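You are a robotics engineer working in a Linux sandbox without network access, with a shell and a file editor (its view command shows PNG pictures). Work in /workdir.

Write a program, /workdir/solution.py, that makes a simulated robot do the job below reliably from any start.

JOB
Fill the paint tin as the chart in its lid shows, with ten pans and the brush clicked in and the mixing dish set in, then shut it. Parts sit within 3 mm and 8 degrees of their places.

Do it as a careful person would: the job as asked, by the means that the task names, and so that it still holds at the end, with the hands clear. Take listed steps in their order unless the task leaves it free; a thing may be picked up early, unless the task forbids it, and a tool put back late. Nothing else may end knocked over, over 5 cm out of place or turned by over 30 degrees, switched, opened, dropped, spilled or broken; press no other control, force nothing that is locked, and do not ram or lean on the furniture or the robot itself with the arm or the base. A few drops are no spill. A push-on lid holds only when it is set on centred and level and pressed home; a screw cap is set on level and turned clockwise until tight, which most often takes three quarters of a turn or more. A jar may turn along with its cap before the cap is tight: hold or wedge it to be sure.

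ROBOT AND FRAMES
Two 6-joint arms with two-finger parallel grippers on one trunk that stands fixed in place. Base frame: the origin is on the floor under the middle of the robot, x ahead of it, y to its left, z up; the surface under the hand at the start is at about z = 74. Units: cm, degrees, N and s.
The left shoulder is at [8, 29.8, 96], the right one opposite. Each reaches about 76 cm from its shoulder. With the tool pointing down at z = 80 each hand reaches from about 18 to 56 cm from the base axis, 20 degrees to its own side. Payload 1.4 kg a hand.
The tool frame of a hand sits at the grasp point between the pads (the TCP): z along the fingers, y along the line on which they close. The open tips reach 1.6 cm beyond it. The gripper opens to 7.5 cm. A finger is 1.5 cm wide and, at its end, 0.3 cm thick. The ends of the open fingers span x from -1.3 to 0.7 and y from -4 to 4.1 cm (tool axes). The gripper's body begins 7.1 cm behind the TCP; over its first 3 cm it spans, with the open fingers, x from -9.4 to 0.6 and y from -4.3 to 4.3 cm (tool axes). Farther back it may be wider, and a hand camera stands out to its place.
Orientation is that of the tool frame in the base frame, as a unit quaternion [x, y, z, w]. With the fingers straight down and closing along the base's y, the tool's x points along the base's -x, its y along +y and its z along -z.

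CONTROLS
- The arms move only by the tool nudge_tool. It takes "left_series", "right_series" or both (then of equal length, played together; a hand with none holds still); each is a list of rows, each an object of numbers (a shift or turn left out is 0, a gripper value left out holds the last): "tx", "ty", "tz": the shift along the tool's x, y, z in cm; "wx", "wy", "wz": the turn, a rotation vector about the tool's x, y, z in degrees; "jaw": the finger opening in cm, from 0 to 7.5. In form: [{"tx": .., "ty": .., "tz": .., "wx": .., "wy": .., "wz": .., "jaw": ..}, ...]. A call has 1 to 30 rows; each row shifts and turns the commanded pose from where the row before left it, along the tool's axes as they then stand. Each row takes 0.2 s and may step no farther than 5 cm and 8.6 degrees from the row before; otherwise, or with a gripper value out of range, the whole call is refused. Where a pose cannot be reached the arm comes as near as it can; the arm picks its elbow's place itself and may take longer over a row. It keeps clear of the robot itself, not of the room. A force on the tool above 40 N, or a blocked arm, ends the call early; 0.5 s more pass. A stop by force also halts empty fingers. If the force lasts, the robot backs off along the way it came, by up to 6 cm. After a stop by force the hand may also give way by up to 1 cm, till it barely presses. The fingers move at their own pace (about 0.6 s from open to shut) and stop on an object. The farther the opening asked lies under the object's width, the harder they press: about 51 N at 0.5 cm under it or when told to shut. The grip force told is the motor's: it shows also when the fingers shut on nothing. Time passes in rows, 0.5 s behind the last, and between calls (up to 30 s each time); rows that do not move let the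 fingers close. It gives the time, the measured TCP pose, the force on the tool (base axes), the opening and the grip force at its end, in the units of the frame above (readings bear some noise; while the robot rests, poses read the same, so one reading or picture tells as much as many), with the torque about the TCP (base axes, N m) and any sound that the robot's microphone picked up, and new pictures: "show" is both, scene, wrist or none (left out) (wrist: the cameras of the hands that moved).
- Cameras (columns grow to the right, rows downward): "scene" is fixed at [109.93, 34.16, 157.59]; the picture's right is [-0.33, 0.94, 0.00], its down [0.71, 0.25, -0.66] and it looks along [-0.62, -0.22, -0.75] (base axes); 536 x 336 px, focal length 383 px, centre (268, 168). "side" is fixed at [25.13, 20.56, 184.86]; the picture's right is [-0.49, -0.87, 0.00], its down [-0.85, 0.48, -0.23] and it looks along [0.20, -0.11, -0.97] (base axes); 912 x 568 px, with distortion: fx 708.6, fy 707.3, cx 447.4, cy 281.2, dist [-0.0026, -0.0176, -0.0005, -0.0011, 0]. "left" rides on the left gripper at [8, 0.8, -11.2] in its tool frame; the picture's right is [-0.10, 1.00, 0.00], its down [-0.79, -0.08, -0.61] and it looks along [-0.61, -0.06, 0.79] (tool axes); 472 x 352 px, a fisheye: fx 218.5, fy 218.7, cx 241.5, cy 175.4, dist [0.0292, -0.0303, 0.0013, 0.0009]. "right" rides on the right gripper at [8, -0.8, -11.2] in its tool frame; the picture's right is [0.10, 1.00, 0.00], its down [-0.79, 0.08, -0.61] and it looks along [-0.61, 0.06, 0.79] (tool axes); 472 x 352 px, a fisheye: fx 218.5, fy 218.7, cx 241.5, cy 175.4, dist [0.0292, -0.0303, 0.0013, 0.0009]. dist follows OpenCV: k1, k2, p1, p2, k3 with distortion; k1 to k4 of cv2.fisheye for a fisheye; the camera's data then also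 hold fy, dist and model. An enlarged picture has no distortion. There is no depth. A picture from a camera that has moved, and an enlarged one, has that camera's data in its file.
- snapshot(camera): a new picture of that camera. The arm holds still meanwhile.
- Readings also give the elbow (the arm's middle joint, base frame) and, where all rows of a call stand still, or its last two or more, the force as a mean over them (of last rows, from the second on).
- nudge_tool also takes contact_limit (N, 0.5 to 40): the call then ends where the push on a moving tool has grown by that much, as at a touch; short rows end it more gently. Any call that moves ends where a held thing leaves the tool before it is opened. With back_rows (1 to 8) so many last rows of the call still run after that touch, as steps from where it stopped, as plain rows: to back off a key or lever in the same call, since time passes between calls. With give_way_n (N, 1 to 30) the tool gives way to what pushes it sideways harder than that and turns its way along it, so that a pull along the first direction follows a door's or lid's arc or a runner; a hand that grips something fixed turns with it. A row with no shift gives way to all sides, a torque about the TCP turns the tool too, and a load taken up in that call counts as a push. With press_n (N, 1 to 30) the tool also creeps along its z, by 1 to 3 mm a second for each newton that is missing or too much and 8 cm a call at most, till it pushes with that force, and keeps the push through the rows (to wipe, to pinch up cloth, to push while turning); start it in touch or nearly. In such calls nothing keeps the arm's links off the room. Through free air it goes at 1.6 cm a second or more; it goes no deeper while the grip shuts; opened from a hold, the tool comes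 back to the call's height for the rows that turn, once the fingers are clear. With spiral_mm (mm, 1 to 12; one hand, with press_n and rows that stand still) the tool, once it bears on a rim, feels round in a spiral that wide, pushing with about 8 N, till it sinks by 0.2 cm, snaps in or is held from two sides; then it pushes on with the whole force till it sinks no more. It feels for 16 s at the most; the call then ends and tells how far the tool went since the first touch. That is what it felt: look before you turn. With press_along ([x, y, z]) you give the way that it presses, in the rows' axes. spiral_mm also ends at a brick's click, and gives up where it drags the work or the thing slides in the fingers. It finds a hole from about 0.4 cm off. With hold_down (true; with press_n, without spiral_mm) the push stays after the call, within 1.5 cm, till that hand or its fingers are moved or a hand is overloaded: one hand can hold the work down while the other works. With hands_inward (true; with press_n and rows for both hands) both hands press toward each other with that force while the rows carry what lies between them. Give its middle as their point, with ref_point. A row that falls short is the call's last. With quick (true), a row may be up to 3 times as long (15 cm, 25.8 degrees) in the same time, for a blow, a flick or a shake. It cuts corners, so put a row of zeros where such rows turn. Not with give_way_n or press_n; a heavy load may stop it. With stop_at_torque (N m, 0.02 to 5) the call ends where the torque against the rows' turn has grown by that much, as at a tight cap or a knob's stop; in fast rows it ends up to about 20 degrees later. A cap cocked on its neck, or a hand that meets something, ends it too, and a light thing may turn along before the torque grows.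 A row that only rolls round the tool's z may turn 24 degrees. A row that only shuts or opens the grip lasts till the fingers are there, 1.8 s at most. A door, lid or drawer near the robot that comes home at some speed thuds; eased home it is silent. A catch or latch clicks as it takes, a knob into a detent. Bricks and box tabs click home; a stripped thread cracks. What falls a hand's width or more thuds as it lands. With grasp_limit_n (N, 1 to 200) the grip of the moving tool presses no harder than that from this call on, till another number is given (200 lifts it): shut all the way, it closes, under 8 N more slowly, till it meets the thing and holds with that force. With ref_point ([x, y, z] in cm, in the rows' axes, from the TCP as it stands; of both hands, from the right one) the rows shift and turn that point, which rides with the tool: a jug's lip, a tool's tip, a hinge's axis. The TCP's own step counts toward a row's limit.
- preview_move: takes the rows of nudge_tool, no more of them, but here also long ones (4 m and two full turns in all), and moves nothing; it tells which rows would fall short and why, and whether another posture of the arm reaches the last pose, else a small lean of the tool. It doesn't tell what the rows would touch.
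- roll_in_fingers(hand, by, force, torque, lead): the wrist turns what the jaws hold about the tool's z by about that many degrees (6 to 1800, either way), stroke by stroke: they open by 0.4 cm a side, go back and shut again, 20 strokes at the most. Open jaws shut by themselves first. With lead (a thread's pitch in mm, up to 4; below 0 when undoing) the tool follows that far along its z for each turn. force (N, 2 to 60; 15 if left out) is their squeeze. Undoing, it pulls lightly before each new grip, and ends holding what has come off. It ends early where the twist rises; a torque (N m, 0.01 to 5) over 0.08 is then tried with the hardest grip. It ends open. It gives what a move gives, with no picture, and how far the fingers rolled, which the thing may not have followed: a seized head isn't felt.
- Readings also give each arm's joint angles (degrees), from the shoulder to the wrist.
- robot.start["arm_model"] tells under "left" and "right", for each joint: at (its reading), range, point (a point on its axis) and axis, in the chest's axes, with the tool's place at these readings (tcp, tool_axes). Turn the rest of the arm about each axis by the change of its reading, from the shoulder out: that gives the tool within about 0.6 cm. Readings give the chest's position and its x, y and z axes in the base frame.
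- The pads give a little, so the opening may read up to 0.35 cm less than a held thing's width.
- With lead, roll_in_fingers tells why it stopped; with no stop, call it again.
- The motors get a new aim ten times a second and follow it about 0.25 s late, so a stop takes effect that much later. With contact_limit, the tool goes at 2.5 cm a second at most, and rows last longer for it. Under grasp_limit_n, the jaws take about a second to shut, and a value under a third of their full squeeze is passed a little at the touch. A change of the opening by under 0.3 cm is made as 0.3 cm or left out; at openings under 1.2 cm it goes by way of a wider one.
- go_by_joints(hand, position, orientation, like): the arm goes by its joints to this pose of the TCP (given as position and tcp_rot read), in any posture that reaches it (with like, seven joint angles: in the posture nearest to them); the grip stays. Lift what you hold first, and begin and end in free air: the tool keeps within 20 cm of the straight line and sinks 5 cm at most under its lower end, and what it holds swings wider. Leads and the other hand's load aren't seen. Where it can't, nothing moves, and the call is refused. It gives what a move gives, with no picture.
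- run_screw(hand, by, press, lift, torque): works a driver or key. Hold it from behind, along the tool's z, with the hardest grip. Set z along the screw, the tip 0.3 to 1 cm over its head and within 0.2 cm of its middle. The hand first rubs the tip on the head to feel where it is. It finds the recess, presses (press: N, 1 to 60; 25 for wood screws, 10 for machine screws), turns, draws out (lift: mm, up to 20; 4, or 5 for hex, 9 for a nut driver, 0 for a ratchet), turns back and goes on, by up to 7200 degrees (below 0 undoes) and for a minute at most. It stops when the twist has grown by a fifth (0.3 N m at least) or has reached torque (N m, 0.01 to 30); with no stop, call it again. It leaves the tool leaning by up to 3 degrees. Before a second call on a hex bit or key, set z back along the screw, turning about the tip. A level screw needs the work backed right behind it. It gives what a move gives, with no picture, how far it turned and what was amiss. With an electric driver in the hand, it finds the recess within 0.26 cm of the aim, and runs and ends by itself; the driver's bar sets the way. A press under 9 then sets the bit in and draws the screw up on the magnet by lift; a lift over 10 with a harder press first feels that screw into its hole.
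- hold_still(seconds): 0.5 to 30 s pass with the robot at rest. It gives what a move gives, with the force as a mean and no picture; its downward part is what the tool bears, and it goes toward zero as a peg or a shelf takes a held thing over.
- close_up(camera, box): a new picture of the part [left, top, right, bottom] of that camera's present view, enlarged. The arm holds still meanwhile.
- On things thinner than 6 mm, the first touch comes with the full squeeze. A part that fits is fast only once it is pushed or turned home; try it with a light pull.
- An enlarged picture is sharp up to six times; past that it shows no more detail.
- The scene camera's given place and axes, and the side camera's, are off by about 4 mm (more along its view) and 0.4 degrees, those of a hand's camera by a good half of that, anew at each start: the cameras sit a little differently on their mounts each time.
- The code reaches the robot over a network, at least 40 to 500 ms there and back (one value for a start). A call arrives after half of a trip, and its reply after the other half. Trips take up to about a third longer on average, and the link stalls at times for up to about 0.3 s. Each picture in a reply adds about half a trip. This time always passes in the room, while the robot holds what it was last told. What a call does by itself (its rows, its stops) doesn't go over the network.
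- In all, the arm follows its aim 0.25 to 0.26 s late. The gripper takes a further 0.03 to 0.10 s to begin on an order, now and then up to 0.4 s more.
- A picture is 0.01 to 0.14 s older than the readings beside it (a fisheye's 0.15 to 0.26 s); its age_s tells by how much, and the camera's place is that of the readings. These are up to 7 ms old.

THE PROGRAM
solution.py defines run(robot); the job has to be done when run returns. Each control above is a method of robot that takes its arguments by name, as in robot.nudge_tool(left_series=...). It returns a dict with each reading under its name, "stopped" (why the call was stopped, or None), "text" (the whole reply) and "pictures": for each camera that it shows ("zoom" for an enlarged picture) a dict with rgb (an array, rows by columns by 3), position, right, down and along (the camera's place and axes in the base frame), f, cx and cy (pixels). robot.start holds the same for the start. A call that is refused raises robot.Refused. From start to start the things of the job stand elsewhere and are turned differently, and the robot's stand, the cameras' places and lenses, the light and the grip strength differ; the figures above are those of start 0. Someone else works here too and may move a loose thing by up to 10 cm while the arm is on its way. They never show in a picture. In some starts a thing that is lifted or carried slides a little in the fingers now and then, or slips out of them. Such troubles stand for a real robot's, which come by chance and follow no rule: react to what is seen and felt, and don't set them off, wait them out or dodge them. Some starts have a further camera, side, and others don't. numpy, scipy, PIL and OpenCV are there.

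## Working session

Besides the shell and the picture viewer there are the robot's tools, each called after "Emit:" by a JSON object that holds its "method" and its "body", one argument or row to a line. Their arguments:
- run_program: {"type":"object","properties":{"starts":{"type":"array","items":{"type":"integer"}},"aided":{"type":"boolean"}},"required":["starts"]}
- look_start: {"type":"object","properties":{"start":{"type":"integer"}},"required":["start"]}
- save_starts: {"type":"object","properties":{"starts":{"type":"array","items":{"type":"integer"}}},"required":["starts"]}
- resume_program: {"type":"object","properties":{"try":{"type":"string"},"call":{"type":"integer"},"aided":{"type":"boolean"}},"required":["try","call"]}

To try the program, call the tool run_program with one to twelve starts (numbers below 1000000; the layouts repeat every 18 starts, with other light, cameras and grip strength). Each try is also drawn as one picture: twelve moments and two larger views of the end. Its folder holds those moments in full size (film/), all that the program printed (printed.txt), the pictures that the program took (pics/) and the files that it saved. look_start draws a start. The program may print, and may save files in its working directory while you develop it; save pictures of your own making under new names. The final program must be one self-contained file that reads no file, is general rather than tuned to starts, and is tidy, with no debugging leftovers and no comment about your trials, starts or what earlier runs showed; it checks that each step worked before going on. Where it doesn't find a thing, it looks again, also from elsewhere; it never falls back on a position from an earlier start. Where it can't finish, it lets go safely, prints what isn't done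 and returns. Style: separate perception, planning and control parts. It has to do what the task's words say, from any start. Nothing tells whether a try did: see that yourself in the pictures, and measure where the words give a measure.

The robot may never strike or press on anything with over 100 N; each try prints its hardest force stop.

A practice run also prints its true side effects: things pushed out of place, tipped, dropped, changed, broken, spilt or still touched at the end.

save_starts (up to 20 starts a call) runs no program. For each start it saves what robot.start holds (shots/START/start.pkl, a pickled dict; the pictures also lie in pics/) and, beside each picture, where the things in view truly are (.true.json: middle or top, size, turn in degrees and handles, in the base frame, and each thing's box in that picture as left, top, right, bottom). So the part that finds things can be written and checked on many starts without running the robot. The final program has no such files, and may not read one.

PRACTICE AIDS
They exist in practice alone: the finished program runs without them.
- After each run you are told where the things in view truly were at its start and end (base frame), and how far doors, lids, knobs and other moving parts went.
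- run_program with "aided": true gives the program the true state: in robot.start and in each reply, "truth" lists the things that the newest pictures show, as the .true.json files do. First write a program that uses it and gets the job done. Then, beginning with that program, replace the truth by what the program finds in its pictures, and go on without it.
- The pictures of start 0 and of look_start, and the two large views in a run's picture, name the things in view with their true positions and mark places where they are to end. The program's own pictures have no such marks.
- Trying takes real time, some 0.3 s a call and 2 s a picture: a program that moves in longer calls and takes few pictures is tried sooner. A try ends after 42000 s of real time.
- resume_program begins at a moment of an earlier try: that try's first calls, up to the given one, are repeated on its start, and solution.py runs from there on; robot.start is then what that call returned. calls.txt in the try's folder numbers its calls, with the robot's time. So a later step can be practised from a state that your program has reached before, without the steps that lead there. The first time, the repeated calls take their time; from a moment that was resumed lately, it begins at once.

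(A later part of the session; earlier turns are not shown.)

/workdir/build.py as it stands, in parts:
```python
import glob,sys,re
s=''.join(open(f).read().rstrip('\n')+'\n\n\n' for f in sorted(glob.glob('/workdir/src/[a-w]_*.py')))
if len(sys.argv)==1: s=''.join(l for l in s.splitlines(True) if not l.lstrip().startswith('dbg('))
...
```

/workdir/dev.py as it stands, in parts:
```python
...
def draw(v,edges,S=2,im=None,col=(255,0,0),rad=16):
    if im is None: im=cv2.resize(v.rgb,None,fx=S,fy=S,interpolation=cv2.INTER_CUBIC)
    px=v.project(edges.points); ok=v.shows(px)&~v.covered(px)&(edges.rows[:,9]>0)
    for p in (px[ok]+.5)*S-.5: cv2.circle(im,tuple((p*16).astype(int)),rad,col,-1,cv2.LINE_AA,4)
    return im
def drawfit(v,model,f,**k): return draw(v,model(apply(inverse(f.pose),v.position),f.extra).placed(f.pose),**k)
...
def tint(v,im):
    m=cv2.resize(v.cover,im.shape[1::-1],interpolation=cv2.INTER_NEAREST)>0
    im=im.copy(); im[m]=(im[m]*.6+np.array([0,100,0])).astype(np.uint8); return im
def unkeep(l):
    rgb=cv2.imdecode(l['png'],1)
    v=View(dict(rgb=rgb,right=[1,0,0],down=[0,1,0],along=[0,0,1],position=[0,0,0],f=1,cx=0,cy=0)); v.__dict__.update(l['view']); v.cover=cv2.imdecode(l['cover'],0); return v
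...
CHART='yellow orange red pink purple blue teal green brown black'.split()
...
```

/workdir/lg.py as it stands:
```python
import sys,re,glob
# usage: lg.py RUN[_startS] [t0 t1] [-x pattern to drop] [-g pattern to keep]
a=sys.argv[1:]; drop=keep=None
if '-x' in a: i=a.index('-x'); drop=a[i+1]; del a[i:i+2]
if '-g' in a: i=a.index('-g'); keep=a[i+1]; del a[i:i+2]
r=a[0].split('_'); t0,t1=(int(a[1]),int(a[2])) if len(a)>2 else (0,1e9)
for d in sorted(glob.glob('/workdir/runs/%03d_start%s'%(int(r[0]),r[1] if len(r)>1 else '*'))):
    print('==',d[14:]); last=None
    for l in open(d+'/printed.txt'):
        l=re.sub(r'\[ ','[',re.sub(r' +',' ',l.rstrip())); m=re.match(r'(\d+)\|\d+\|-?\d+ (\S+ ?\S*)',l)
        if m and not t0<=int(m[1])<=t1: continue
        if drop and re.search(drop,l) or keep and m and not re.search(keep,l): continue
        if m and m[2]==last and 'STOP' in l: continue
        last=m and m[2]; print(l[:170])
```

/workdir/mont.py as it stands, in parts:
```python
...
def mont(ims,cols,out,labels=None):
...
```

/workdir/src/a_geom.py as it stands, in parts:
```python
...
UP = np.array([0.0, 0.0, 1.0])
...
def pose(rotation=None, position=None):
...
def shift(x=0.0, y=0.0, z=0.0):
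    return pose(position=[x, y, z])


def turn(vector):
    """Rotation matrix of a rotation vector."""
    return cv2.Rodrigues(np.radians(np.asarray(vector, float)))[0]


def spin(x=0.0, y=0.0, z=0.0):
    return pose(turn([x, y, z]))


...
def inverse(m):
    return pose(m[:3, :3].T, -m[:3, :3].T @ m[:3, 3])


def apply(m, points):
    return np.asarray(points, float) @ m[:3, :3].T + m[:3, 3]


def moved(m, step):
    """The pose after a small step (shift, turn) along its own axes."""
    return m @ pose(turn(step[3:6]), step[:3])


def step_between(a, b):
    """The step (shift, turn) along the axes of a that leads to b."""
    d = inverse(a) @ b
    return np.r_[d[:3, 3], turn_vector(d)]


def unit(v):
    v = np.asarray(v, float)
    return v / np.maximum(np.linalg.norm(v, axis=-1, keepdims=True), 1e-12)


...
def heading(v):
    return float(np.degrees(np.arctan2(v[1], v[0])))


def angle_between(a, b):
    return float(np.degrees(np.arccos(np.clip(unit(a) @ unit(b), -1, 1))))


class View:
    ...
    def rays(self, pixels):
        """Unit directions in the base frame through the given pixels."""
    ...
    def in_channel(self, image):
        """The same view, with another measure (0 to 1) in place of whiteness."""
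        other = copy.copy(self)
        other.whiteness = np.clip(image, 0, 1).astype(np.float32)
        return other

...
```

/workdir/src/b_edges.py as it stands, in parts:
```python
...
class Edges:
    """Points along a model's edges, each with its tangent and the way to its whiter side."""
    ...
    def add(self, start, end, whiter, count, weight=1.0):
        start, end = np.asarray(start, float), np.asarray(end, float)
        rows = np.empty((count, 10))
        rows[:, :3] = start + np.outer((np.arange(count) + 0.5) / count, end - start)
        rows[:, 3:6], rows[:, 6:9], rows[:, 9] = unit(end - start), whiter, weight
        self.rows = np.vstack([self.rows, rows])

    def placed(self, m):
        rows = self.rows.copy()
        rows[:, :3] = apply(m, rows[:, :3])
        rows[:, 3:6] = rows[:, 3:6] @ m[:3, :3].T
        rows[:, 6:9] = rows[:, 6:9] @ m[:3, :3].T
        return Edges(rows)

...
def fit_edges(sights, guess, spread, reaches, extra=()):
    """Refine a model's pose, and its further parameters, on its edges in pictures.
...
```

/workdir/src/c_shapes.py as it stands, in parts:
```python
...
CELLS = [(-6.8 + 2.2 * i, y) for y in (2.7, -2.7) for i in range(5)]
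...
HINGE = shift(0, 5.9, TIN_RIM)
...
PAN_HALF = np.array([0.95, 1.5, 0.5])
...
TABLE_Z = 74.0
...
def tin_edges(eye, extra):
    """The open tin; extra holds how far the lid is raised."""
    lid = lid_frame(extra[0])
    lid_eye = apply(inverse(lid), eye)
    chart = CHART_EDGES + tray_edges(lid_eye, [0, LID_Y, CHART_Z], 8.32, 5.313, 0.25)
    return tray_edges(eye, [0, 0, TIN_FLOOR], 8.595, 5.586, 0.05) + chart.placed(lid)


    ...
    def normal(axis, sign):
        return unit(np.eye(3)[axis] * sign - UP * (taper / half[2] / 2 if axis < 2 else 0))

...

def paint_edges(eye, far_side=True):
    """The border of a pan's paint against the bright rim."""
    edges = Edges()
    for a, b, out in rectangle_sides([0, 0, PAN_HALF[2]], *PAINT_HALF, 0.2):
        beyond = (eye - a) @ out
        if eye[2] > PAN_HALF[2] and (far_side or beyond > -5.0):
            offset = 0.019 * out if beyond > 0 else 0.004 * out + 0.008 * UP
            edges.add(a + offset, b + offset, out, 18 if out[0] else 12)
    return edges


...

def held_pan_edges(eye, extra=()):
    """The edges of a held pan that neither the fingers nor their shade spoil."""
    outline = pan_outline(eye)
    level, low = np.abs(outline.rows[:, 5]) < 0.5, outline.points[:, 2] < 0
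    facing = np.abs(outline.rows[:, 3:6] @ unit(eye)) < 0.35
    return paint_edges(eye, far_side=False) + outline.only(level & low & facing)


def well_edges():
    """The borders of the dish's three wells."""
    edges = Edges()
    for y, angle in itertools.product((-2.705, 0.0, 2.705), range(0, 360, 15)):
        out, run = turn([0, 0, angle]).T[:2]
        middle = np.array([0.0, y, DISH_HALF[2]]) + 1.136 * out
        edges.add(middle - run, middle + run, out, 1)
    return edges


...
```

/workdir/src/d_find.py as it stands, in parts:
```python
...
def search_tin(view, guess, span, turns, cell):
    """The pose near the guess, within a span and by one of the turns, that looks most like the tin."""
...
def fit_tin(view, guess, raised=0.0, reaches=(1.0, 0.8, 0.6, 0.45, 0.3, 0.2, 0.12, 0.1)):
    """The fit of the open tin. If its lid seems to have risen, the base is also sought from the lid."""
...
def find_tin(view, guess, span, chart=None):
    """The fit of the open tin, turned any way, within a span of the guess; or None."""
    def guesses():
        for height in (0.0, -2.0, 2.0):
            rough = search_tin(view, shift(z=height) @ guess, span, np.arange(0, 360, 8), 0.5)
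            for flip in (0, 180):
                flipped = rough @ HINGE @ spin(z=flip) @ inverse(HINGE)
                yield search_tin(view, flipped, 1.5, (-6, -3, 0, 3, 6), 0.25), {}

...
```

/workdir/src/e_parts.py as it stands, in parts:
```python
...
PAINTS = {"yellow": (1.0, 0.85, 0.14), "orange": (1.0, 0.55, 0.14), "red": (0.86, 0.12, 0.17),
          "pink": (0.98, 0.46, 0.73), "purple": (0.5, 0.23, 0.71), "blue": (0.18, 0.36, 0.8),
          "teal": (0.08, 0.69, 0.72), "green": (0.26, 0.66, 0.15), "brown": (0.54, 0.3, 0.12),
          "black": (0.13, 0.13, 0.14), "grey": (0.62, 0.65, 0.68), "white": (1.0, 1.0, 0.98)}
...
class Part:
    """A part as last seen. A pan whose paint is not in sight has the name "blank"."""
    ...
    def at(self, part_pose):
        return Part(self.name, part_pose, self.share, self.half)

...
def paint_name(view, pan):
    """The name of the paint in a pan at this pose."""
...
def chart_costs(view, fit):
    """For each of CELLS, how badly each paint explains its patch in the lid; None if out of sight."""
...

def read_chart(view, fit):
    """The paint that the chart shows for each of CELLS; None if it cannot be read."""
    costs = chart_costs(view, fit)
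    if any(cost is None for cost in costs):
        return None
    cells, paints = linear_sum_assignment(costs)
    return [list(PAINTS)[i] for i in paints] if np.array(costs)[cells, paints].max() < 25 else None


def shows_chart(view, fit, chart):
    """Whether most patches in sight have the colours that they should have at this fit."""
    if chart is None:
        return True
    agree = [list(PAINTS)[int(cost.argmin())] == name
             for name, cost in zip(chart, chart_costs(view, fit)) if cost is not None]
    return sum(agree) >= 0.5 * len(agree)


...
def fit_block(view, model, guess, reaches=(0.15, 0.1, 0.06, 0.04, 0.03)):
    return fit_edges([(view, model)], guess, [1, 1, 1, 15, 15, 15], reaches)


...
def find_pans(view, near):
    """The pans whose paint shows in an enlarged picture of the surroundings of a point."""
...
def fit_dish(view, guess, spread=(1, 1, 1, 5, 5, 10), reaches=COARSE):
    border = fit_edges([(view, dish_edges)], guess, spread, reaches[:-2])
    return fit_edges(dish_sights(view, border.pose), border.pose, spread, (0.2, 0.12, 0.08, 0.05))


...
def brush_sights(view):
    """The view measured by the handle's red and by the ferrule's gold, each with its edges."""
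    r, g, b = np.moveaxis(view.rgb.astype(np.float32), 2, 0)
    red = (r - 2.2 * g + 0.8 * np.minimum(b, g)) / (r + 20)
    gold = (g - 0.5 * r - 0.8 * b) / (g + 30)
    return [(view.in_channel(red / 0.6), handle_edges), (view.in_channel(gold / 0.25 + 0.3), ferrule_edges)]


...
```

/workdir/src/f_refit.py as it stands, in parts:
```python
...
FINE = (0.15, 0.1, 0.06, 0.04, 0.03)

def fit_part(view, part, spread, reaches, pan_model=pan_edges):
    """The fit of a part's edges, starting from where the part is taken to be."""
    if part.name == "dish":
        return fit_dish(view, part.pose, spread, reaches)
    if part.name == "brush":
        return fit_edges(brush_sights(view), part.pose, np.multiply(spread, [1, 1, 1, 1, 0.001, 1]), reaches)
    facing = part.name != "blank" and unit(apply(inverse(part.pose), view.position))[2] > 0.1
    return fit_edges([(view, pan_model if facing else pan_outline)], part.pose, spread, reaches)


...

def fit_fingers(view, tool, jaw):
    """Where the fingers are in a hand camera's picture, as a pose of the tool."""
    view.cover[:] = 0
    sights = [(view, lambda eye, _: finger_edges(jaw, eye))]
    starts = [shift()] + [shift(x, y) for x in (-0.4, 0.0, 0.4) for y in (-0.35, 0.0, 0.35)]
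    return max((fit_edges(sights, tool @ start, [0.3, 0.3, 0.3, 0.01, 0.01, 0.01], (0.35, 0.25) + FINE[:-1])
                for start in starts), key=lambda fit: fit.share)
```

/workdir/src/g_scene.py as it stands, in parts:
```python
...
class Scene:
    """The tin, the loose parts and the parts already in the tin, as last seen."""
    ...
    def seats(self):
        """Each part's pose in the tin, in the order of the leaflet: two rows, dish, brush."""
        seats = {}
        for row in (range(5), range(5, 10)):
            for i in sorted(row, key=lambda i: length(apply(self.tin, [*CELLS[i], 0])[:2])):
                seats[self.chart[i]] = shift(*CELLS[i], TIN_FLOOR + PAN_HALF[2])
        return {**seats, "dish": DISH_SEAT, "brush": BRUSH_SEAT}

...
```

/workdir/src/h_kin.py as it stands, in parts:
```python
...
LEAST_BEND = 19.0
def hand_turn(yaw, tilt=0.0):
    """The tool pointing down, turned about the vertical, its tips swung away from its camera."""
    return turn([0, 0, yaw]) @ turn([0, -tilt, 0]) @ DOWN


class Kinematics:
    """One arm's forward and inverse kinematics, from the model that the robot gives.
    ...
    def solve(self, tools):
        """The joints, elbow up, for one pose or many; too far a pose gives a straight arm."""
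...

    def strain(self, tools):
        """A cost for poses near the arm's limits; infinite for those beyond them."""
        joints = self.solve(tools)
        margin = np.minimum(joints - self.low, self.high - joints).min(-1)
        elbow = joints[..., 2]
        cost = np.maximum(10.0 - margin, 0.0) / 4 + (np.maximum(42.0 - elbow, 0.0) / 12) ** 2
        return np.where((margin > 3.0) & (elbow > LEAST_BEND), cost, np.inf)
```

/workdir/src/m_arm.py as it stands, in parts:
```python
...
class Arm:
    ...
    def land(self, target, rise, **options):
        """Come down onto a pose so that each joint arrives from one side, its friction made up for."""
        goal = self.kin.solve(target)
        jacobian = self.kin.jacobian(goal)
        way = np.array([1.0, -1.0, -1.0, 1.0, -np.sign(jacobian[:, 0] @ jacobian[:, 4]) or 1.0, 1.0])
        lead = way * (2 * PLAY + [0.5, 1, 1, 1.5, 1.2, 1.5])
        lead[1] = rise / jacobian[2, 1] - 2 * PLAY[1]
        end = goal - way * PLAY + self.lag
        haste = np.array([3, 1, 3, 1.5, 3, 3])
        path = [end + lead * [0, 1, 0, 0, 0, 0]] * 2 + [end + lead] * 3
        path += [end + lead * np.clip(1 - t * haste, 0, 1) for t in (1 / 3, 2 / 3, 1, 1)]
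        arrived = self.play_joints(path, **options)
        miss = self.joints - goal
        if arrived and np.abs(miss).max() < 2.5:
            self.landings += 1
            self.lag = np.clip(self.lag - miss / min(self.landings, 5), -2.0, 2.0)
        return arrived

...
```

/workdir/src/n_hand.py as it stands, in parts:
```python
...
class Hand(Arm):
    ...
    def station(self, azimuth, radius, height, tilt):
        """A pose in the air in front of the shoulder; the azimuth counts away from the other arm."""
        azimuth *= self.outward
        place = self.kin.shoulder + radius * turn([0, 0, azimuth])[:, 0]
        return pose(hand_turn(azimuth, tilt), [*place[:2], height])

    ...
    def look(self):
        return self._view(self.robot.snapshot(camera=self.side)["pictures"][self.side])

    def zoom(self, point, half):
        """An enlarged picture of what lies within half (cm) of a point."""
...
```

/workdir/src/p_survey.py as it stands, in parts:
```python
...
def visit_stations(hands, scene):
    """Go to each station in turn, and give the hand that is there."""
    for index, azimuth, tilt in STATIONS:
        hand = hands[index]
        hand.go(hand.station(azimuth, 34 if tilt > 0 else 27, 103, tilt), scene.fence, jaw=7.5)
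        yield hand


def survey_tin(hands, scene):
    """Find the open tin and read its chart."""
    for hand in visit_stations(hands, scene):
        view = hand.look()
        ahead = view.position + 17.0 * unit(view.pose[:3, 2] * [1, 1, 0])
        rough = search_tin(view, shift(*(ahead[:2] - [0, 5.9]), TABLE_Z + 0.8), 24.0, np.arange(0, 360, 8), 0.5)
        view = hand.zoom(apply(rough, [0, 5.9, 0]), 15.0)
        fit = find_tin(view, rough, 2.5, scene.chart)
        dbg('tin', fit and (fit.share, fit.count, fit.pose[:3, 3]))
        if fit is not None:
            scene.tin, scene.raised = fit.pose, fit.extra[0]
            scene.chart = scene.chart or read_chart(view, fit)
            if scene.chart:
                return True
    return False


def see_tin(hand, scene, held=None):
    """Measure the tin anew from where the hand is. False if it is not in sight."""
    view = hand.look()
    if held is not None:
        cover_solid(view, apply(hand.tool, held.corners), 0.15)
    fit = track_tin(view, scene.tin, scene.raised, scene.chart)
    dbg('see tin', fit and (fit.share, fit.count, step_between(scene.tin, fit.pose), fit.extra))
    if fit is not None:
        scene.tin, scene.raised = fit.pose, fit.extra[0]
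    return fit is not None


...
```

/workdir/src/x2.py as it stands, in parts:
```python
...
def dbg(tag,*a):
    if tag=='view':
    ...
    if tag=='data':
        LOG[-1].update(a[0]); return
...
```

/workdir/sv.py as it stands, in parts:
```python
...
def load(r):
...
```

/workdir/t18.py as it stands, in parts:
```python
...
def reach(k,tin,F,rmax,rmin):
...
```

View /workdir/runs/027_start17/film.png

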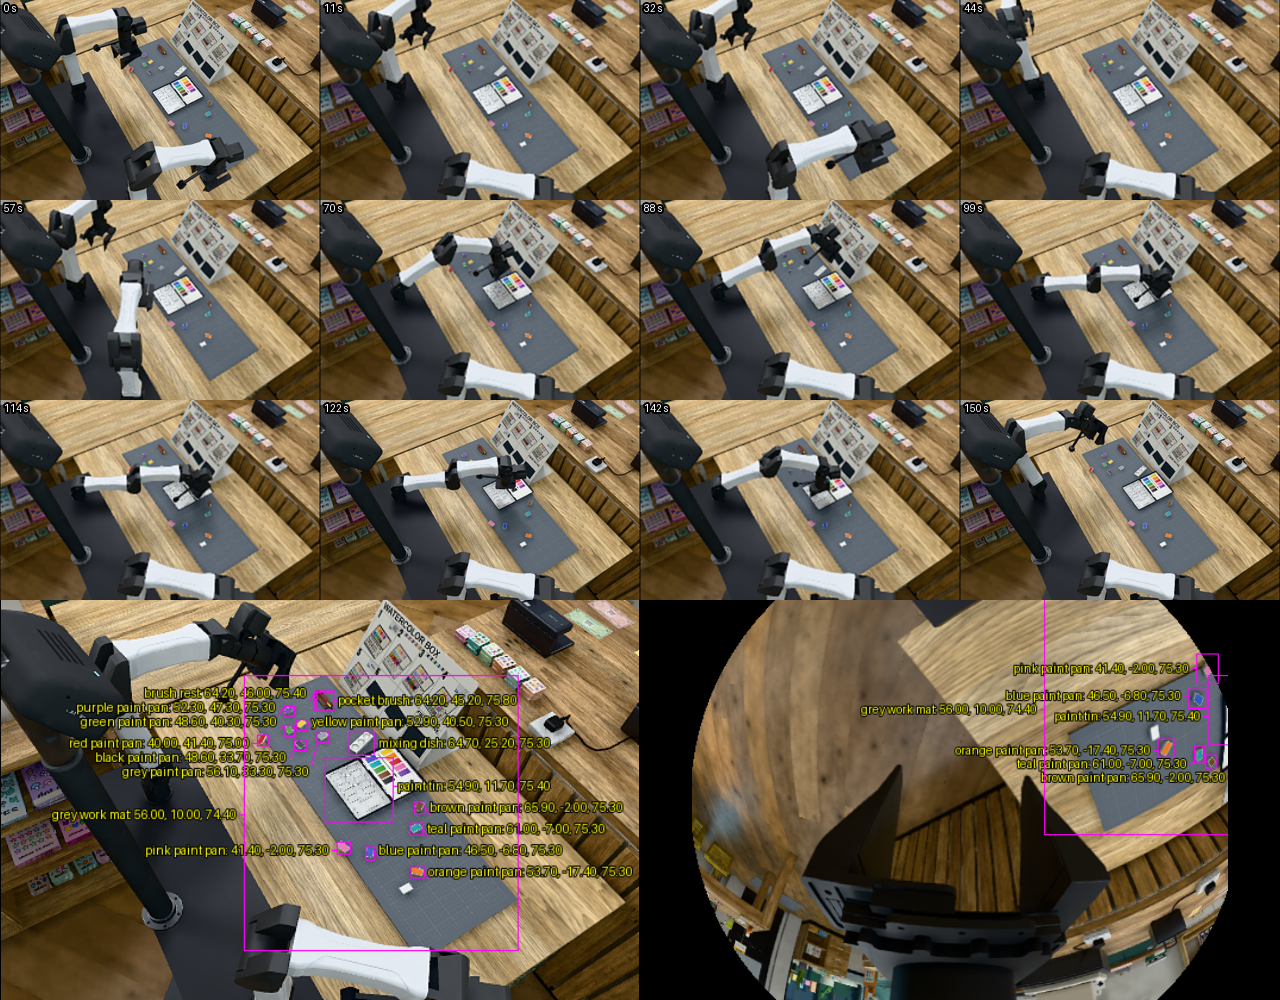

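```bash
cd /workdir && python3 sv.py 27_17 2 3 5 7 21 23 25 26 && cat > t28.py <<'E'
from sv import *
L=load('27_17')
for i,p in ((5,[49.39,10.25,75.8]),(7,[46.79,10.73,73.21]),(21,[48.18,10.28,73.63]),(23,[46.75,10.79,73.38])):
    v=unkeep(L[i]); f=find_tin(v,pose(turn([0,0,-90]),p),3); c=chart_costs(v,f)
    print(i,[None if k is None else (list(PAINTS)[k.argmin()],round(k.min()),round(k[list(PAINTS).index(n)])) for k,n in zip(c,CHART)])
E
python3 t28.py
```

```text
5 [('yellow', 0, 0), None, ('red', 1, 1), ('pink', 1, 1), ('purple', 1, 1), ('blue', 1, 1), ('teal', 0, 0), ('green', 1, 1), ('brown', 1, 1), ('black', 0, 0)]
7 [None, None, ('red', 1, 1), ('pink', 1, 1), ('purple', 1, 1), ('blue', 1, 1), ('teal', 1, 1), None, ('brown', 1, 1), ('black', 1, 1)]
21 [('yellow', 0, 0), ('orange', 0, 0), ('red', 1, 1), ('pink', 0, 0), ('purple', 0, 0), None, ('teal', 0, 0), ('green', 1, 1), ('brown', 1, 1), ('black', 0, 0)]
23 [('yellow', 0, 0), ('orange', 0, 0), ('red', 1, 1), ('pink', 1, 1), ('purple', 1, 1), ('blue', 1, 1), ('teal', 0, 0), ('green', 1, 1), ('brown', 1, 1), ('black', 1, 1)]
```

View /workdir/v/m.png

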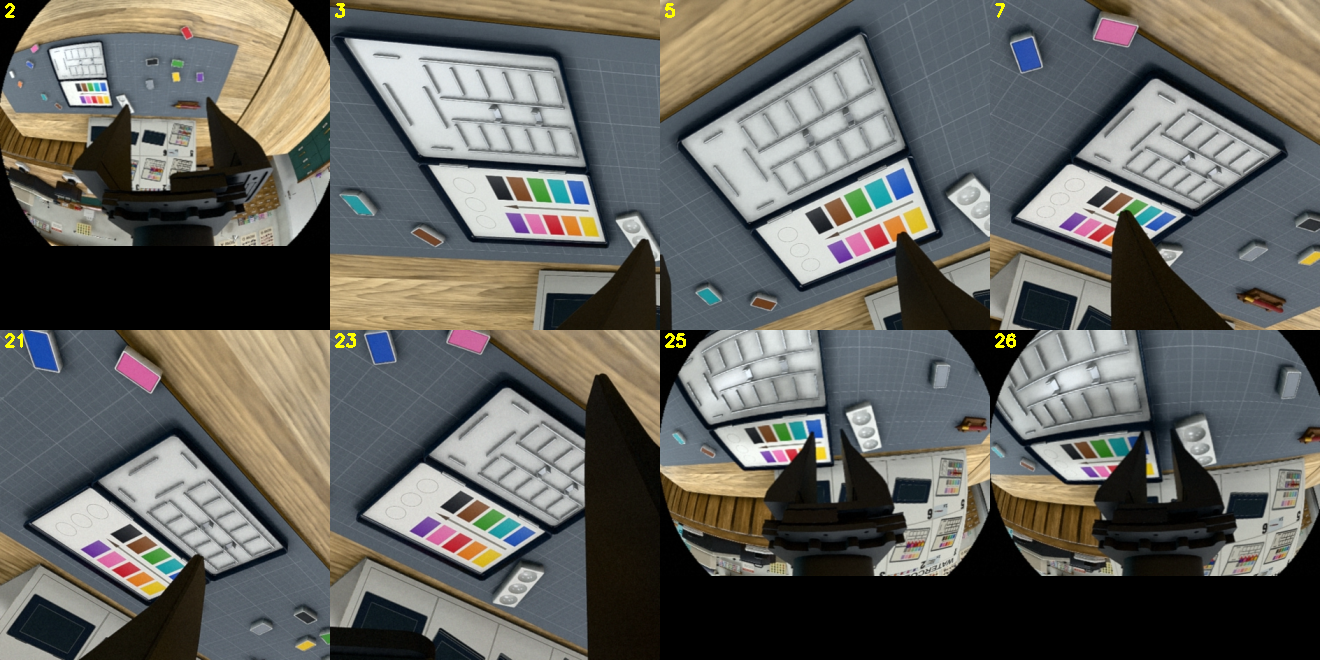

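```bash
cd /workdir && cat > t28.py <<'E'
from sv import *
L=load('27_17')
view=unkeep(L[2]); ahead = view.position + 17.0 * unit(view.pose[:3, 2] * [1, 1, 0])
rough = search_tin(view, shift(*(ahead[:2] - [0, 5.9]), TABLE_Z + 0.8), 24.0, np.arange(0, 360, 8), 0.5)
print(rough[:3,3],heading(rough[:3,0]))
v=unkeep(L[3]); ims=[]
for height in (0.0, -2.0, 2.0,4):
    r = search_tin(v, shift(z=height) @ rough, 2.5, np.arange(0, 360, 8), 0.5)
    for flip in (0, 180):
        g=search_tin(v, r @ HINGE @ spin(z=flip) @ inverse(HINGE), 1.5, (-6, -3, 0, 3, 6), 0.25)
        f=fit_tin(v,g); print(height,flip,g[:3,3],round(heading(g[:3,0])),'%.2f'%f.share,f.count,f.pose[:3,3],f.extra,angle_between(f.pose[:3,2],UP))
        ims.append(draw(v,tin_edges(apply(inverse(g),v.position),[0]).placed(g),S=1,im=drawfit(v,tin_edges,f,S=1),col=(0,255,0))[:,:,::-1])
mont([cv2.resize(i,(330,330)) for i in ims],4,'v/m.png')
st=pickle.load(open('shots/3/start.pkl','rb')); k=Kinematics(st,'left')
for r,h,t in((27,103,-8),(27,97,-8),(27,100,-3),(30,100,-3),(34,103,17),(24,100,0),(22,93,-5)): print(r,h,t,k.solve(pose(hand_turn(0,t),[8+r,29.8,h])).round())
E
python3 t28.py
```

```text
[61.514  6.935 74.8  ] 0.0
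0.0 0 [60.981  7.456 74.8  ] -3 0.36 124 [61.658  7.379 74.549] [0.204] 4.5473379671137995
0.0 180 [61.586 18.99  74.8  ] 177 0.36 110 [61.387 19.782 74.708] [-0.487] 4.1738047883927365
-2.0 0 [66.771  8.649 72.8  ] 88 0.47 145 [65.401  9.717 73.83 ] [-0.721] 5.063192624823368
-2.0 180 [54.531 10.577 72.8  ] -92 0.57 177 [53.056 11.574 75.115] [-0.385] 5.800599678950648
2.0 0 [65.635 11.941 76.8  ] 88 0.33 102 [64.767 13.351 78.615] [0.633] 3.3818214545334544
2.0 180 [53.842 12.353 76.8  ] -92 0.45 139 [53.093 12.291 76.968] [1.796] 5.665198136800462
4 0 [67.195 13.637 78.8  ] 88 0.37 111 [68.279 12.757 77.946] [2.215] 3.222033833976402
4 180 [55.152 14.058 78.8  ] -92 0.31 94 [56.104 13.562 77.866] [2.32] 2.2918501242717375
27 103 -8 [ 0. 23. 68. 98. 90.  0.]
27 97 -8 [ 0. 21. 84. 83. 90.  0.]
27 100 -3 [ 0. 17. 82. 85. 90.  0.]
30 100 -3 [ 0. 24. 72. 88. 90.  0.]
34 103 17 [ 0. 14. 76. 72. 90.  0.]
24 100 0 [ 0.  7. 93. 80. 90.  0.]
22 93 -5 [  0.   8. 108.  69.  90.   0.]
```

View /workdir/v/m.png

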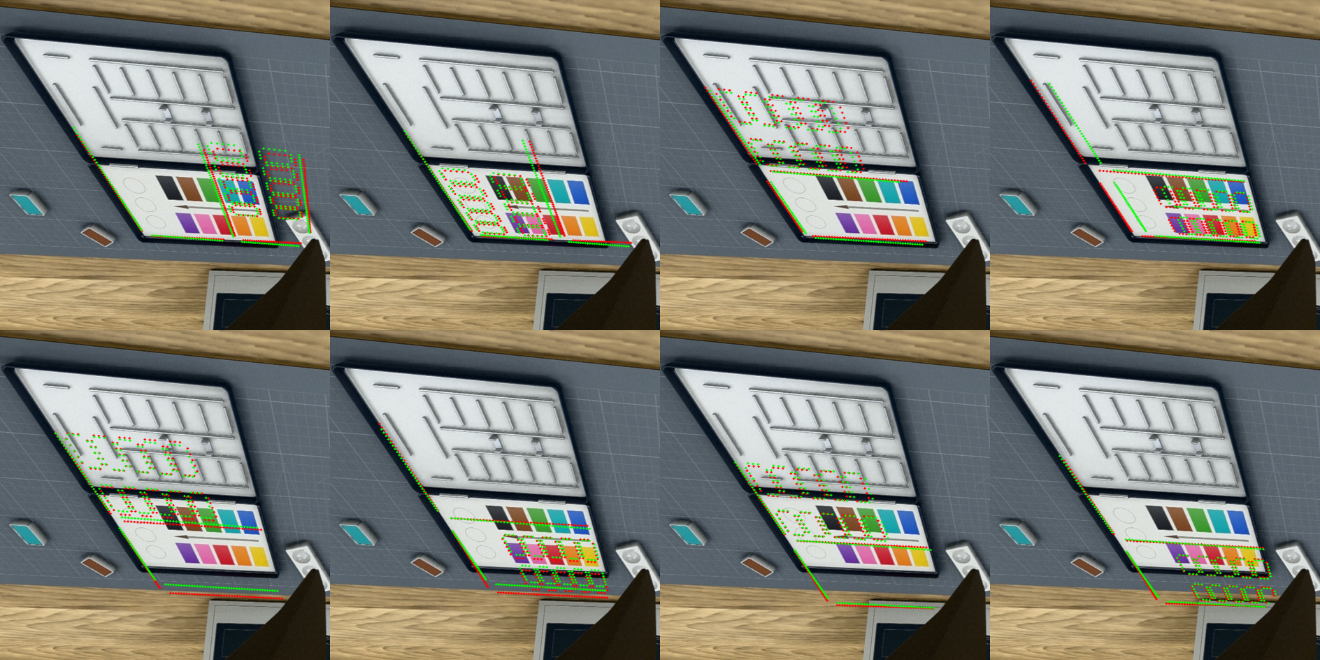

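```bash
cd /workdir && python3 lg.py 25 326 593 -x 'spot|line up' | cut -c1-170 | head -50;  python3 lg.py 25 707 785 -x 'spot|line up' | cut -c1-170 | head -30;  python3 lg.py 25 1674 2000 -x 'spot|line up' | cut -c1-170 | head
```

```text
== 025_start2
326|239|89 see tin (1.00 291 [0.13 0.06 0.17 -0.11 0.05 0.21] [-0.22])
326|240|90 seated orange (0.65 [-0.27 0.12 0.2 0.79 -0.61 1.4 ])
326|240|90 DONE orange False
326|240|90 PART red
337|245|91 hover red ((red 1.00)) [1.01 0.43 1.27 0.75 -0.37 0.58]
337|245|91 plan 1.38 25 0.00 3.00 True
340|247|92 take (0.95 11.99 [-0.7 0.23 -1.26 0.05 -0.09 -0.12])
348|251|93 take (0.85 0.99 [-0.03 0.05 -0.11 -0.74 0.13 -0.43])
350|252|93 gripped 2.86
357|257|94 see tin None
377|269|96 set down [55.84 38.14 74.79] [-8.4 -3. 4.3]
383|273|96 PART red
391|276|97 hover red ((red 0.99)) [0.12 -0.48 0.37 0.27 -1.67 179.76]
391|276|97 plan 0.03 4 0.00 3.00 True
394|278|98 take (0.95 10.59 [0.11 0.24 -1.28 0.05 0.12 -0.16])
397|280|99 take (0.93 2.13 [0.11 0.07 0.25 -0.21 -0.01 0.21])
400|282|100 take (0.96 0.69 [0.12 -0.04 -0.09 0.5 0.11 0.1 ])
402|283|100 gripped 2.86
411|288|101 see tin (0.66 211 [-3.98 21.83 -1.44 8.91 -1.09 176.4 ] [1.44])
415|291|102 see tin None
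428|299|103 set down [53.2 34.75 75.33] [-4.2 -0.7 3.6]
433|303|103 PART red
436|306|104 hover red ((red 1.00)) [-0.06 0.16 0.09 0.19 -1.79 -0.14]
436|306|104 plan 0.07 4 0.00 3.00 True
439|308|105 take (0.98 11.18 [0.09 0.06 -1.35 0.25 -0.18 0.15])
444|311|106 take (0.98 0.41 [-0.01 0.05 -0.05 0.17 0.14 -0.04])
446|312|106 gripped 2.86
453|317|107 see tin None
468|326|108 set down [53.26 34.69 75.26] [-5.8 -0.2 3.9]
473|330|108 PART red
475|333|109 hover red ((red 0.99)) [-0.2 0.12 0.12 0.3 -1.53 -0.02]
475|333|109 plan 0.05 4 0.00 3.00 True
478|335|110 take (0.98 9.35 [0.34 0.12 -1.15 0.07 0.55 0.18])
486|339|111 take (0.97 0.89 [0.23 -0.01 0.06 -0.24 0.49 0.1 ])
488|340|111 gripped 2.90
495|345|112 see tin None
510|354|113 set down [53.39 34.58 75.17] [-9.6 -0.4 4. ]
515|358|113 PART red
517|361|114 hover red ((red 0.99)) [0.09 0.14 0.22 0.48 -1.87 0.11]
517|361|114 plan 0.05 4 0.00 3.00 True
520|363|115 take (0.95 8.98 [0.23 -0.02 -1.1 -0.03 0.05 0.21])
528|367|116 take (0.96 0.15 [-0.02 0.07 0.01 -0.31 0.09 -0.29])
529|368|116 gripped 2.88
536|373|117 see tin None
550|381|118 set down [53.35 34.68 75.26] [-5. -0.3 4.4]
555|385|118 PART red
557|388|119 hover red ((red 0.99)) [-0.28 0.24 0.11 0.64 -1.72 0.98]
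557|388|119 plan 0.05 4 0.00 3.00 True
560|390|120 take (0.96 11.97 [0.06 0.03 -1.44 -0.13 -0.16 0.08])
== 025_start2
707|486|137 see tin (0.96 382 [-0.33 0.08 0.24 -0.02 0.21 0.02] [0.88])
707|487|138 seated pink (1.00 [-0.24 -0.14 0.97 -0.55 5.71 -0.47])
707|487|138 DONE pink True
707|487|138 PART purple
712|490|139 hover purple ((purple 0.93)) [0.29 -0.65 -0.44 4.28 -21.55 -2.9 ]
712|490|139 plan 0.41 4 0.00 3.00 True
716|493|140 hover purple ((purple 0.98)) [-0.07 0.03 -0.02 3.74 6.01 0.33]
716|493|140 plan 0.11 4 0.00 3.00 True
719|495|141 take (0.73 8.93 [-0.42 0.05 -1.05 1.89 0.11 1.06])
725|498|142 take None
727|499|142 PART purple
729|502|143 hover purple ((purple 0.96) (black 0.58)) [-0.01 0.15 0.11 1.03 0.54 0.42]
729|502|143 plan 0.02 4 0.00 3.00 True
733|504|144 take (0.73 9.67 [-0.51 0.23 -1.13 -0.06 0.54 -0.02])
736|506|145 take None
738|507|145 PART purple
740|510|146 hover purple ((purple 0.95) (black 0.60)) [-0.04 0.03 -0. -0.09 0.05 -0.03]
740|510|146 plan 0.02 4 0.00 3.00 True
743|512|147 take (0.75 9.45 [-0.57 0.3 -1.1 0.47 0.51 0.37])
751|516|148 take None
753|517|148 PART purple
756|520|149 hover purple ((purple 0.95) (black 0.55)) [0.01 -0.05 0.02 0.11 -0.01 -0.03]
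756|520|149 plan 0.02 4 0.00 3.00 True
759|522|150 take (0.69 9.04 [-0.39 0.16 -1.06 0.16 0.56 0.28])
762|524|151 take None
764|525|151 PART purple
766|528|152 hover purple ((purple 0.95) (black 0.55)) [0.01 0.05 -0. -0.47 -0.07 -0.14]
766|528|152 plan 0.02 4 0.00 3.00 True
770|530|153 take (0.72 9.44 [-0.51 0.21 -1.1 -0.24 0.77 0.08])
== 025_start2
1674|1130|377 see tin (0.90 182 [-0.3 0.15 0.06 1.45 0.13 -0.07] [-0.26])
1674|1131|378 seated dish (0.90 [0.18 -0.16 0.02 -0.36 -0.43 0.07])
1674|1131|378 DONE dish False
1674|1131|378 PART brush
1680|1134|379 hover brush () None
```

```bash
cd /workdir && cat > t29.py <<'E'
from sv import *
L=load(25); ims=[];labs=[]
for i in (139,141,142,145,148,379):
    v=unkeep(L[i]); c=v.position+13.7*v.rays(v.size/2.)
    ps=find_pans(v,c); im=v.rgb.copy()
    if ps:
        f=fit_block(v,pan_edges,ps[0].pose); im=tint(v,drawfit(v,pan_edges,f,S=1,rad=12)); print(i,ps[0].name,f.share,f.count)
    ims.append(im[:,:,::-1]); labs.append(str(i))
mont(ims,3,'v/m.png',labs)
E
python3 t29.py
```

```text
141 purple 0.7384615384615385 96
142 purple 0.5769230769230769 75
145 purple 0.5923076923076923 77
148 purple 0.5769230769230769 75
```

View /workdir/v/m.png

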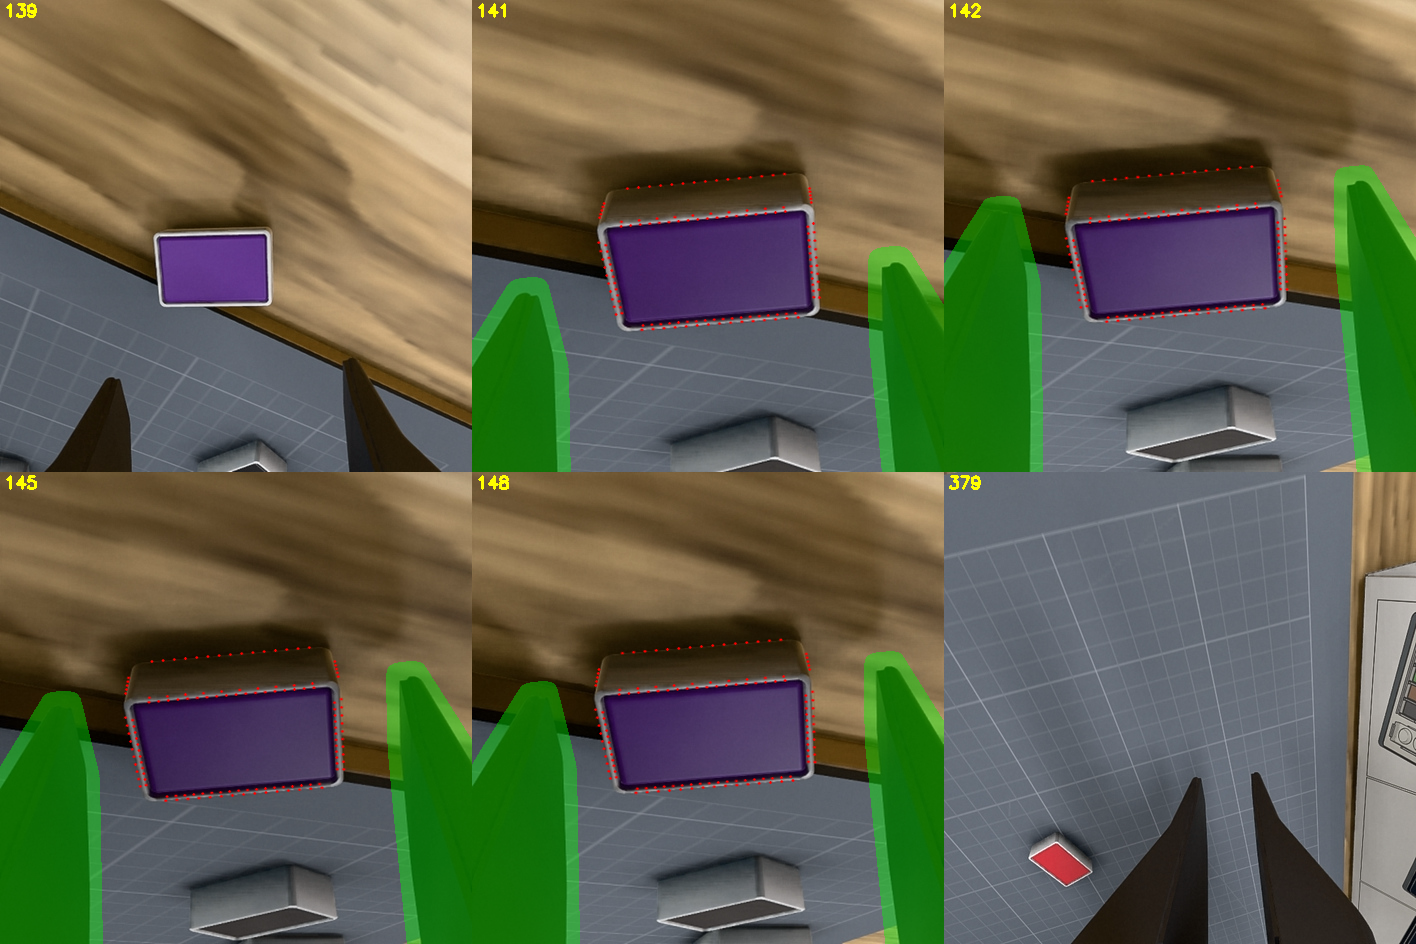

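```bash
cd /workdir
python3 - <<'E'
def sub(f,a,b,n=1):
    p='/workdir/src/'+f; s=open(p).read(); assert s.count(a)>=1,(f,a); open(p,'w').write(s.replace(a,b) if n==0 else s.replace(a,b,n))
def cut(f,a,b,new):
    p='/workdir/src/'+f; s=open(p).read(); i=s.index(a); j=s.index(b,i) if b else len(s); open(p,'w').write(s[:i]+new+s[j:])
# shapes
cut('c_shapes.py','def held_pan_edges','def well_edges','''def near_paint_edges(eye, extra=()):
    return paint_edges(eye, far_side=False)


def far_rim_edges(eye, extra=()):
    """The far rim of a held pan: it lies in the fingers' shade and is darker than what is behind it."""
    edges = Edges()
    out = np.array([-np.sign(eye[0]), 0.0, 0.0])
    middle = out * (PAN_HALF[0] - 0.025) + UP * PAN_HALF[2]
    edges.add(middle - [0, 1.1, 0], middle + [0, 1.1, 0], out, 22)
    return edges


''')
sub('c_shapes.py','def paint_edges(eye, far_side=True)','def paint_edges(eye, extra=(), far_side=True)')
sub('d_find.py','for height in (0.0, -2.0, 2.0):\n            rough','for height in (0.0, 2.0, -2.0, 4.0):\n            rough')
cut('e_parts.py','def read_chart','def shows_chart','''def read_chart(readings):
    """The paint that the chart shows for each of CELLS, from chart_costs of views; None if unclear."""
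    costs = [[cost for cost in cell if cost is not None] for cell in zip(*readings)]
    if not all(costs):
        return None
    costs = np.array([np.min(cell, 0) for cell in costs])
    cells, paints = linear_sum_assignment(costs)
    return [list(PAINTS)[i] for i in paints] if costs[cells, paints].max() < 25 else None


''')
cut('f_refit.py','def fit_part','def fit_fingers','''def fit_part(view, part, spread, reaches):
    """The fit of a part's edges, starting from where the part is taken to be."""
    if part.name == "dish":
        return fit_dish(view, part.pose, spread, reaches)
    if part.name == "brush":
        return fit_edges(brush_sights(view), part.pose, np.multiply(spread, [1, 1, 1, 1, 0.001, 1]), reaches)
    facing = part.name != "blank" and unit(apply(inverse(part.pose), view.position))[2] > 0.1
    return fit_edges([(view, pan_edges if facing else pan_outline)], part.pose, spread, reaches)


def fit_held_pan(view, part, spread, reaches):
    shade = view.in_channel(((view.rgb.min(axis=2) + 8.0) / 255) ** 0.65)
    return fit_edges([(view, near_paint_edges), (shade, far_rim_edges)], part.pose, spread, reaches)


def fit_paint(view, part, spread, reaches):
    return fit_edges([(view, paint_edges)], part.pose, spread, reaches)


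def refit_part(view, part, starts, spread, enough, fitter=fit_part):
    """The part as a view shows it, searched from a few starting poses; None if none fits."""
    best = None
    for start in starts:
        for reaches in (FINE, (0.5, 0.35, 0.25) + FINE):
            fit = fitter(view, part.at(part.pose @ start), spread, reaches)
            if fit.count > 25 and (best is None or fit.share > best.share):
                best = fit
        if best is not None and best.share > enough + 0.25:
            break
    return Part(part.name, best.pose, best.share) if best is not None and best.share > enough else None


def refit_lying(view, part):
    starts = [shift()] + [shift(*(0.6 * sign * axis)) for axis in np.eye(3) for sign in (-1, 1)]
    return refit_part(view, part, starts, [1, 1, 1, 4, 4, 5], 0.47)


def refit_held(view, part, anew):
    """A held part; it may have slid along the pads or turned about the line on which they close.

    A pan is best known from before it was gripped, so that pose stays for as long as it fits.
    """
    if part.name in ("dish", "brush"):
        spread = [0.1, 0.8, 0.4, 8, 1.5, 1.5]
        starts = [shift(y=y) @ spin(x=pitch) for y, pitch in ((0, 0), (0, 8), (0, -8), (0.8, 0), (-0.8, 0))]
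        return refit_part(view, part, starts, spread, 0.45)
    bare = copy.copy(view)
    bare.cover = np.zeros_like(view.cover)
    still = fit_edges([(bare, near_paint_edges)], part.pose, [1e-3, 0.2, 1e-3, 0.2, 1e-2, 0.5], (0.2, 0.15, 0.1, 0.08))
    if still.share > 0.8 and not anew:
        return Part(part.name, still.pose, still.share)
    starts = [shift(), shift(z=-0.3), spin(y=15), spin(y=-15), shift(x=0.4), shift(x=-0.4), shift(z=-0.6)]
    return refit_part(bare, part, starts, [0.4, 0.1, 0.4, 1, 12, 1], 0.68, fit_held_pan)


def refit_seated(view, part):
    """A part in the tin, taken to lie level and at its seat's height."""
    starts = [shift(x, y) for x, y in ((0, 0), (0.4, 0), (-0.4, 0), (0, 0.4), (0, -0.4))]
    if part.name in ("dish", "brush"):
        return refit_part(view, part, starts, [0.5, 0.5, 0.02, 0.3, 0.3, 4], 0.4)
    found = refit_part(view, part, starts, [0.5, 0.5, 0.02, 0.3, 0.3, 4], 0.5, fit_paint)
    return found if found is not None and paint_name(view, found.pose) == part.name else None


''')
sub('h_kin.py','''    def strain(self, tools):''','''    def reaches(self, tool):
        joints = self.solve(tool)
        return bool(np.all(joints > self.low + 1.0) and np.all(joints < self.high - 1.0) and joints[2] > LEAST_BEND - 3.0)

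    def strain(self, tools):''')
sub('m_arm.py','''        goal = self.kin.solve(target)
        jacobian''','''        if not self.kin.reaches(target):
            return False
        goal = self.kin.solve(target)
        jacobian''')
sub('p_survey.py','''hand.station(azimuth, 34 if tilt > 0 else 27, 103, tilt)''','''hand.station(azimuth, *((34, 103) if tilt > 0 else (26, 97)), tilt)''')
cut('p_survey.py','def survey_tin','def see_tin','''def survey_tin(hands, scene):
    """Find the open tin and read its chart."""
    readings = []
    for hand in visit_stations(hands, scene):
        view = hand.look()
        ahead = view.position + 17.0 * unit(view.pose[:3, 2] * [1, 1, 0])
        rough = search_tin(view, shift(*(ahead[:2] - [0, 5.9]), TABLE_Z + 0.8), 24.0, np.arange(0, 360, 8), 0.5)
        view = hand.zoom(apply(rough, [0, 5.9, 0]), 16.0)
        fit = find_tin(view, rough, 8.0, scene.chart)
        dbg('tin', fit and (fit.share, fit.count, fit.pose[:3, 3]))
        if fit is not None:
            readings.append(chart_costs(view, fit))
            scene.tin, scene.raised = fit.pose, fit.extra[0]
            scene.chart = scene.chart or read_chart(readings)
            if scene.chart:
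                return True
    return False


''')
E
cat > t30.py <<'E'
from sv import *
L=load(25); items=pickle.load(open('v/held25.pkl','rb'))
out=[]
for i,P,n,k in items:
    v=unkeep(L[i]); g=v.pose@P
    p=refit_held(v,Part(n,g),False); out.append('%d %.2f %s'%(i,p.share,'' if abs(step_between(g,p.pose)[0])<.01 else step_between(g,p.pose).round(2)))
print(out)
rng=np.random.default_rng(0); E=[]
for i,P,n,k in items:
    v=unkeep(L[i]); t=refit_held(v,Part(n,v.pose@P),False).pose
    g=moved(t,[rng.normal(0,.25),0,rng.normal(0,.25),0,rng.normal(0,8),0]); p=refit_held(v,Part(n,g),False)
    E.append(step_between(t,p.pose)[[0,2,4]] if p else [9,9,9])
E=np.abs(E); print(np.percentile(E,[50,80,95,100],axis=0))
for i,l in enumerate(L):
    for n in l['notes']:
        if n.startswith('seated'):
            name=n.split()[1]; v=unkeep(l); f=None
            c=v.position+17*v.rays(v.size/2.)
            w=unkeep(L[i-1])
            T=[T for j,T,r in pickle.load(open('v/tin25.pkl','rb'))]; 
            f=find_tin(w,shift(40,3,74.8),12,CHART)
            sc=Scene(); sc.tin=f.pose; sc.chart=CHART; seat=sc.tin@sc.seats[name]
            p=refit_seated(v,Part(name,seat)); print(name,p and ('%.2f'%p.share,step_between(seat,p.pose).round(2)))
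E
python3 t30.py
```

```text
['35 1.00 ', '37 1.00 ', '39 1.00 ', '41 0.98 ', '43 0.98 ', '45 1.00 ', '47 1.00 ', '63 1.00 ', '65 1.00 ', '80 0.98 ', '82 1.00 ', '84 0.98 ', '86 0.90 ', '128 1.00 ', '132 1.00 ', '134 1.00 ', '162 1.00 ', '164 1.00 ', '166 1.00 ', '175 0.98 ', '177 0.90 ', '179 0.93 ', '181 1.00 ', '246 1.00 ', '248 1.00 ', '258 0.98 ', '260 0.98 ', '263 1.00 ', '265 1.00 ', '267 1.00 ', '269 1.00 ', '271 1.00 ', '273 1.00 ', '276 1.00 ', '278 1.00 ', '280 1.00 ', '283 1.00 ', '285 1.00 ', '287 1.00 ', '289 1.00 ', '291 1.00 ', '294 1.00 ', '296 1.00 ', '298 1.00 ', '301 1.00 ', '303 0.98 ', '305 1.00 ', '363 1.00 ', '365 1.00 ']
[[0.05  0.04  0.207]
 [0.069 0.063 2.106]
 [0.169 0.078 6.885]
 [0.189 0.135 7.729]]
yellow ('0.83', array([ 0.21, -0.14,  0.02, -0.01, -0.65,  0.48]))
yellow ('0.60', array([ 0.29, -0.13,  0.01, -0.03, -0.42, -0.81]))
orange ('0.55', array([-0.13,  0.36,  0.  , -0.06,  0.02,  0.67]))
pink ('0.80', array([ 0.25, -0.12,  0.02,  0.03, -0.38, -0.12]))
blue ('0.80', array([ 0.18,  0.13,  0.02,  0.01, -0.66,  0.86]))
teal None
green ('0.98', array([ 0.2 , -0.19,  0.04, -0.11, -0.47,  0.52]))
brown ('0.80', array([ 0.15, -0.03,  0.02,  0.09, -0.48, -0.48]))
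black ('0.95', array([ 0.13, -0.13,  0.03, -0.09, -0.17,  0.87]))
dish ('0.91', array([ 0.17, -0.18,  0.  , -0.36, -0.16,  0.05]))
```

```bash
cd /workdir && python3 sv.py 25 185 90 252 && grep -o '"age_s": [0-9.]*' runs/025_start2/pics/6[0-3]*.json | head -8
```

```text
runs/025_start2/pics/601_zoom.json:"age_s": 0.173
runs/025_start2/pics/604_zoom.json:"age_s": 0.173
runs/025_start2/pics/611_right.json:"age_s": 0.187
runs/025_start2/pics/613_zoom.json:"age_s": 0.171
runs/025_start2/pics/614_right.json:"age_s": 0.178
runs/025_start2/pics/616_zoom.json:"age_s": 0.178
runs/025_start2/pics/617_right.json:"age_s": 0.178
runs/025_start2/pics/623_zoom.json:"age_s": 0.164
```

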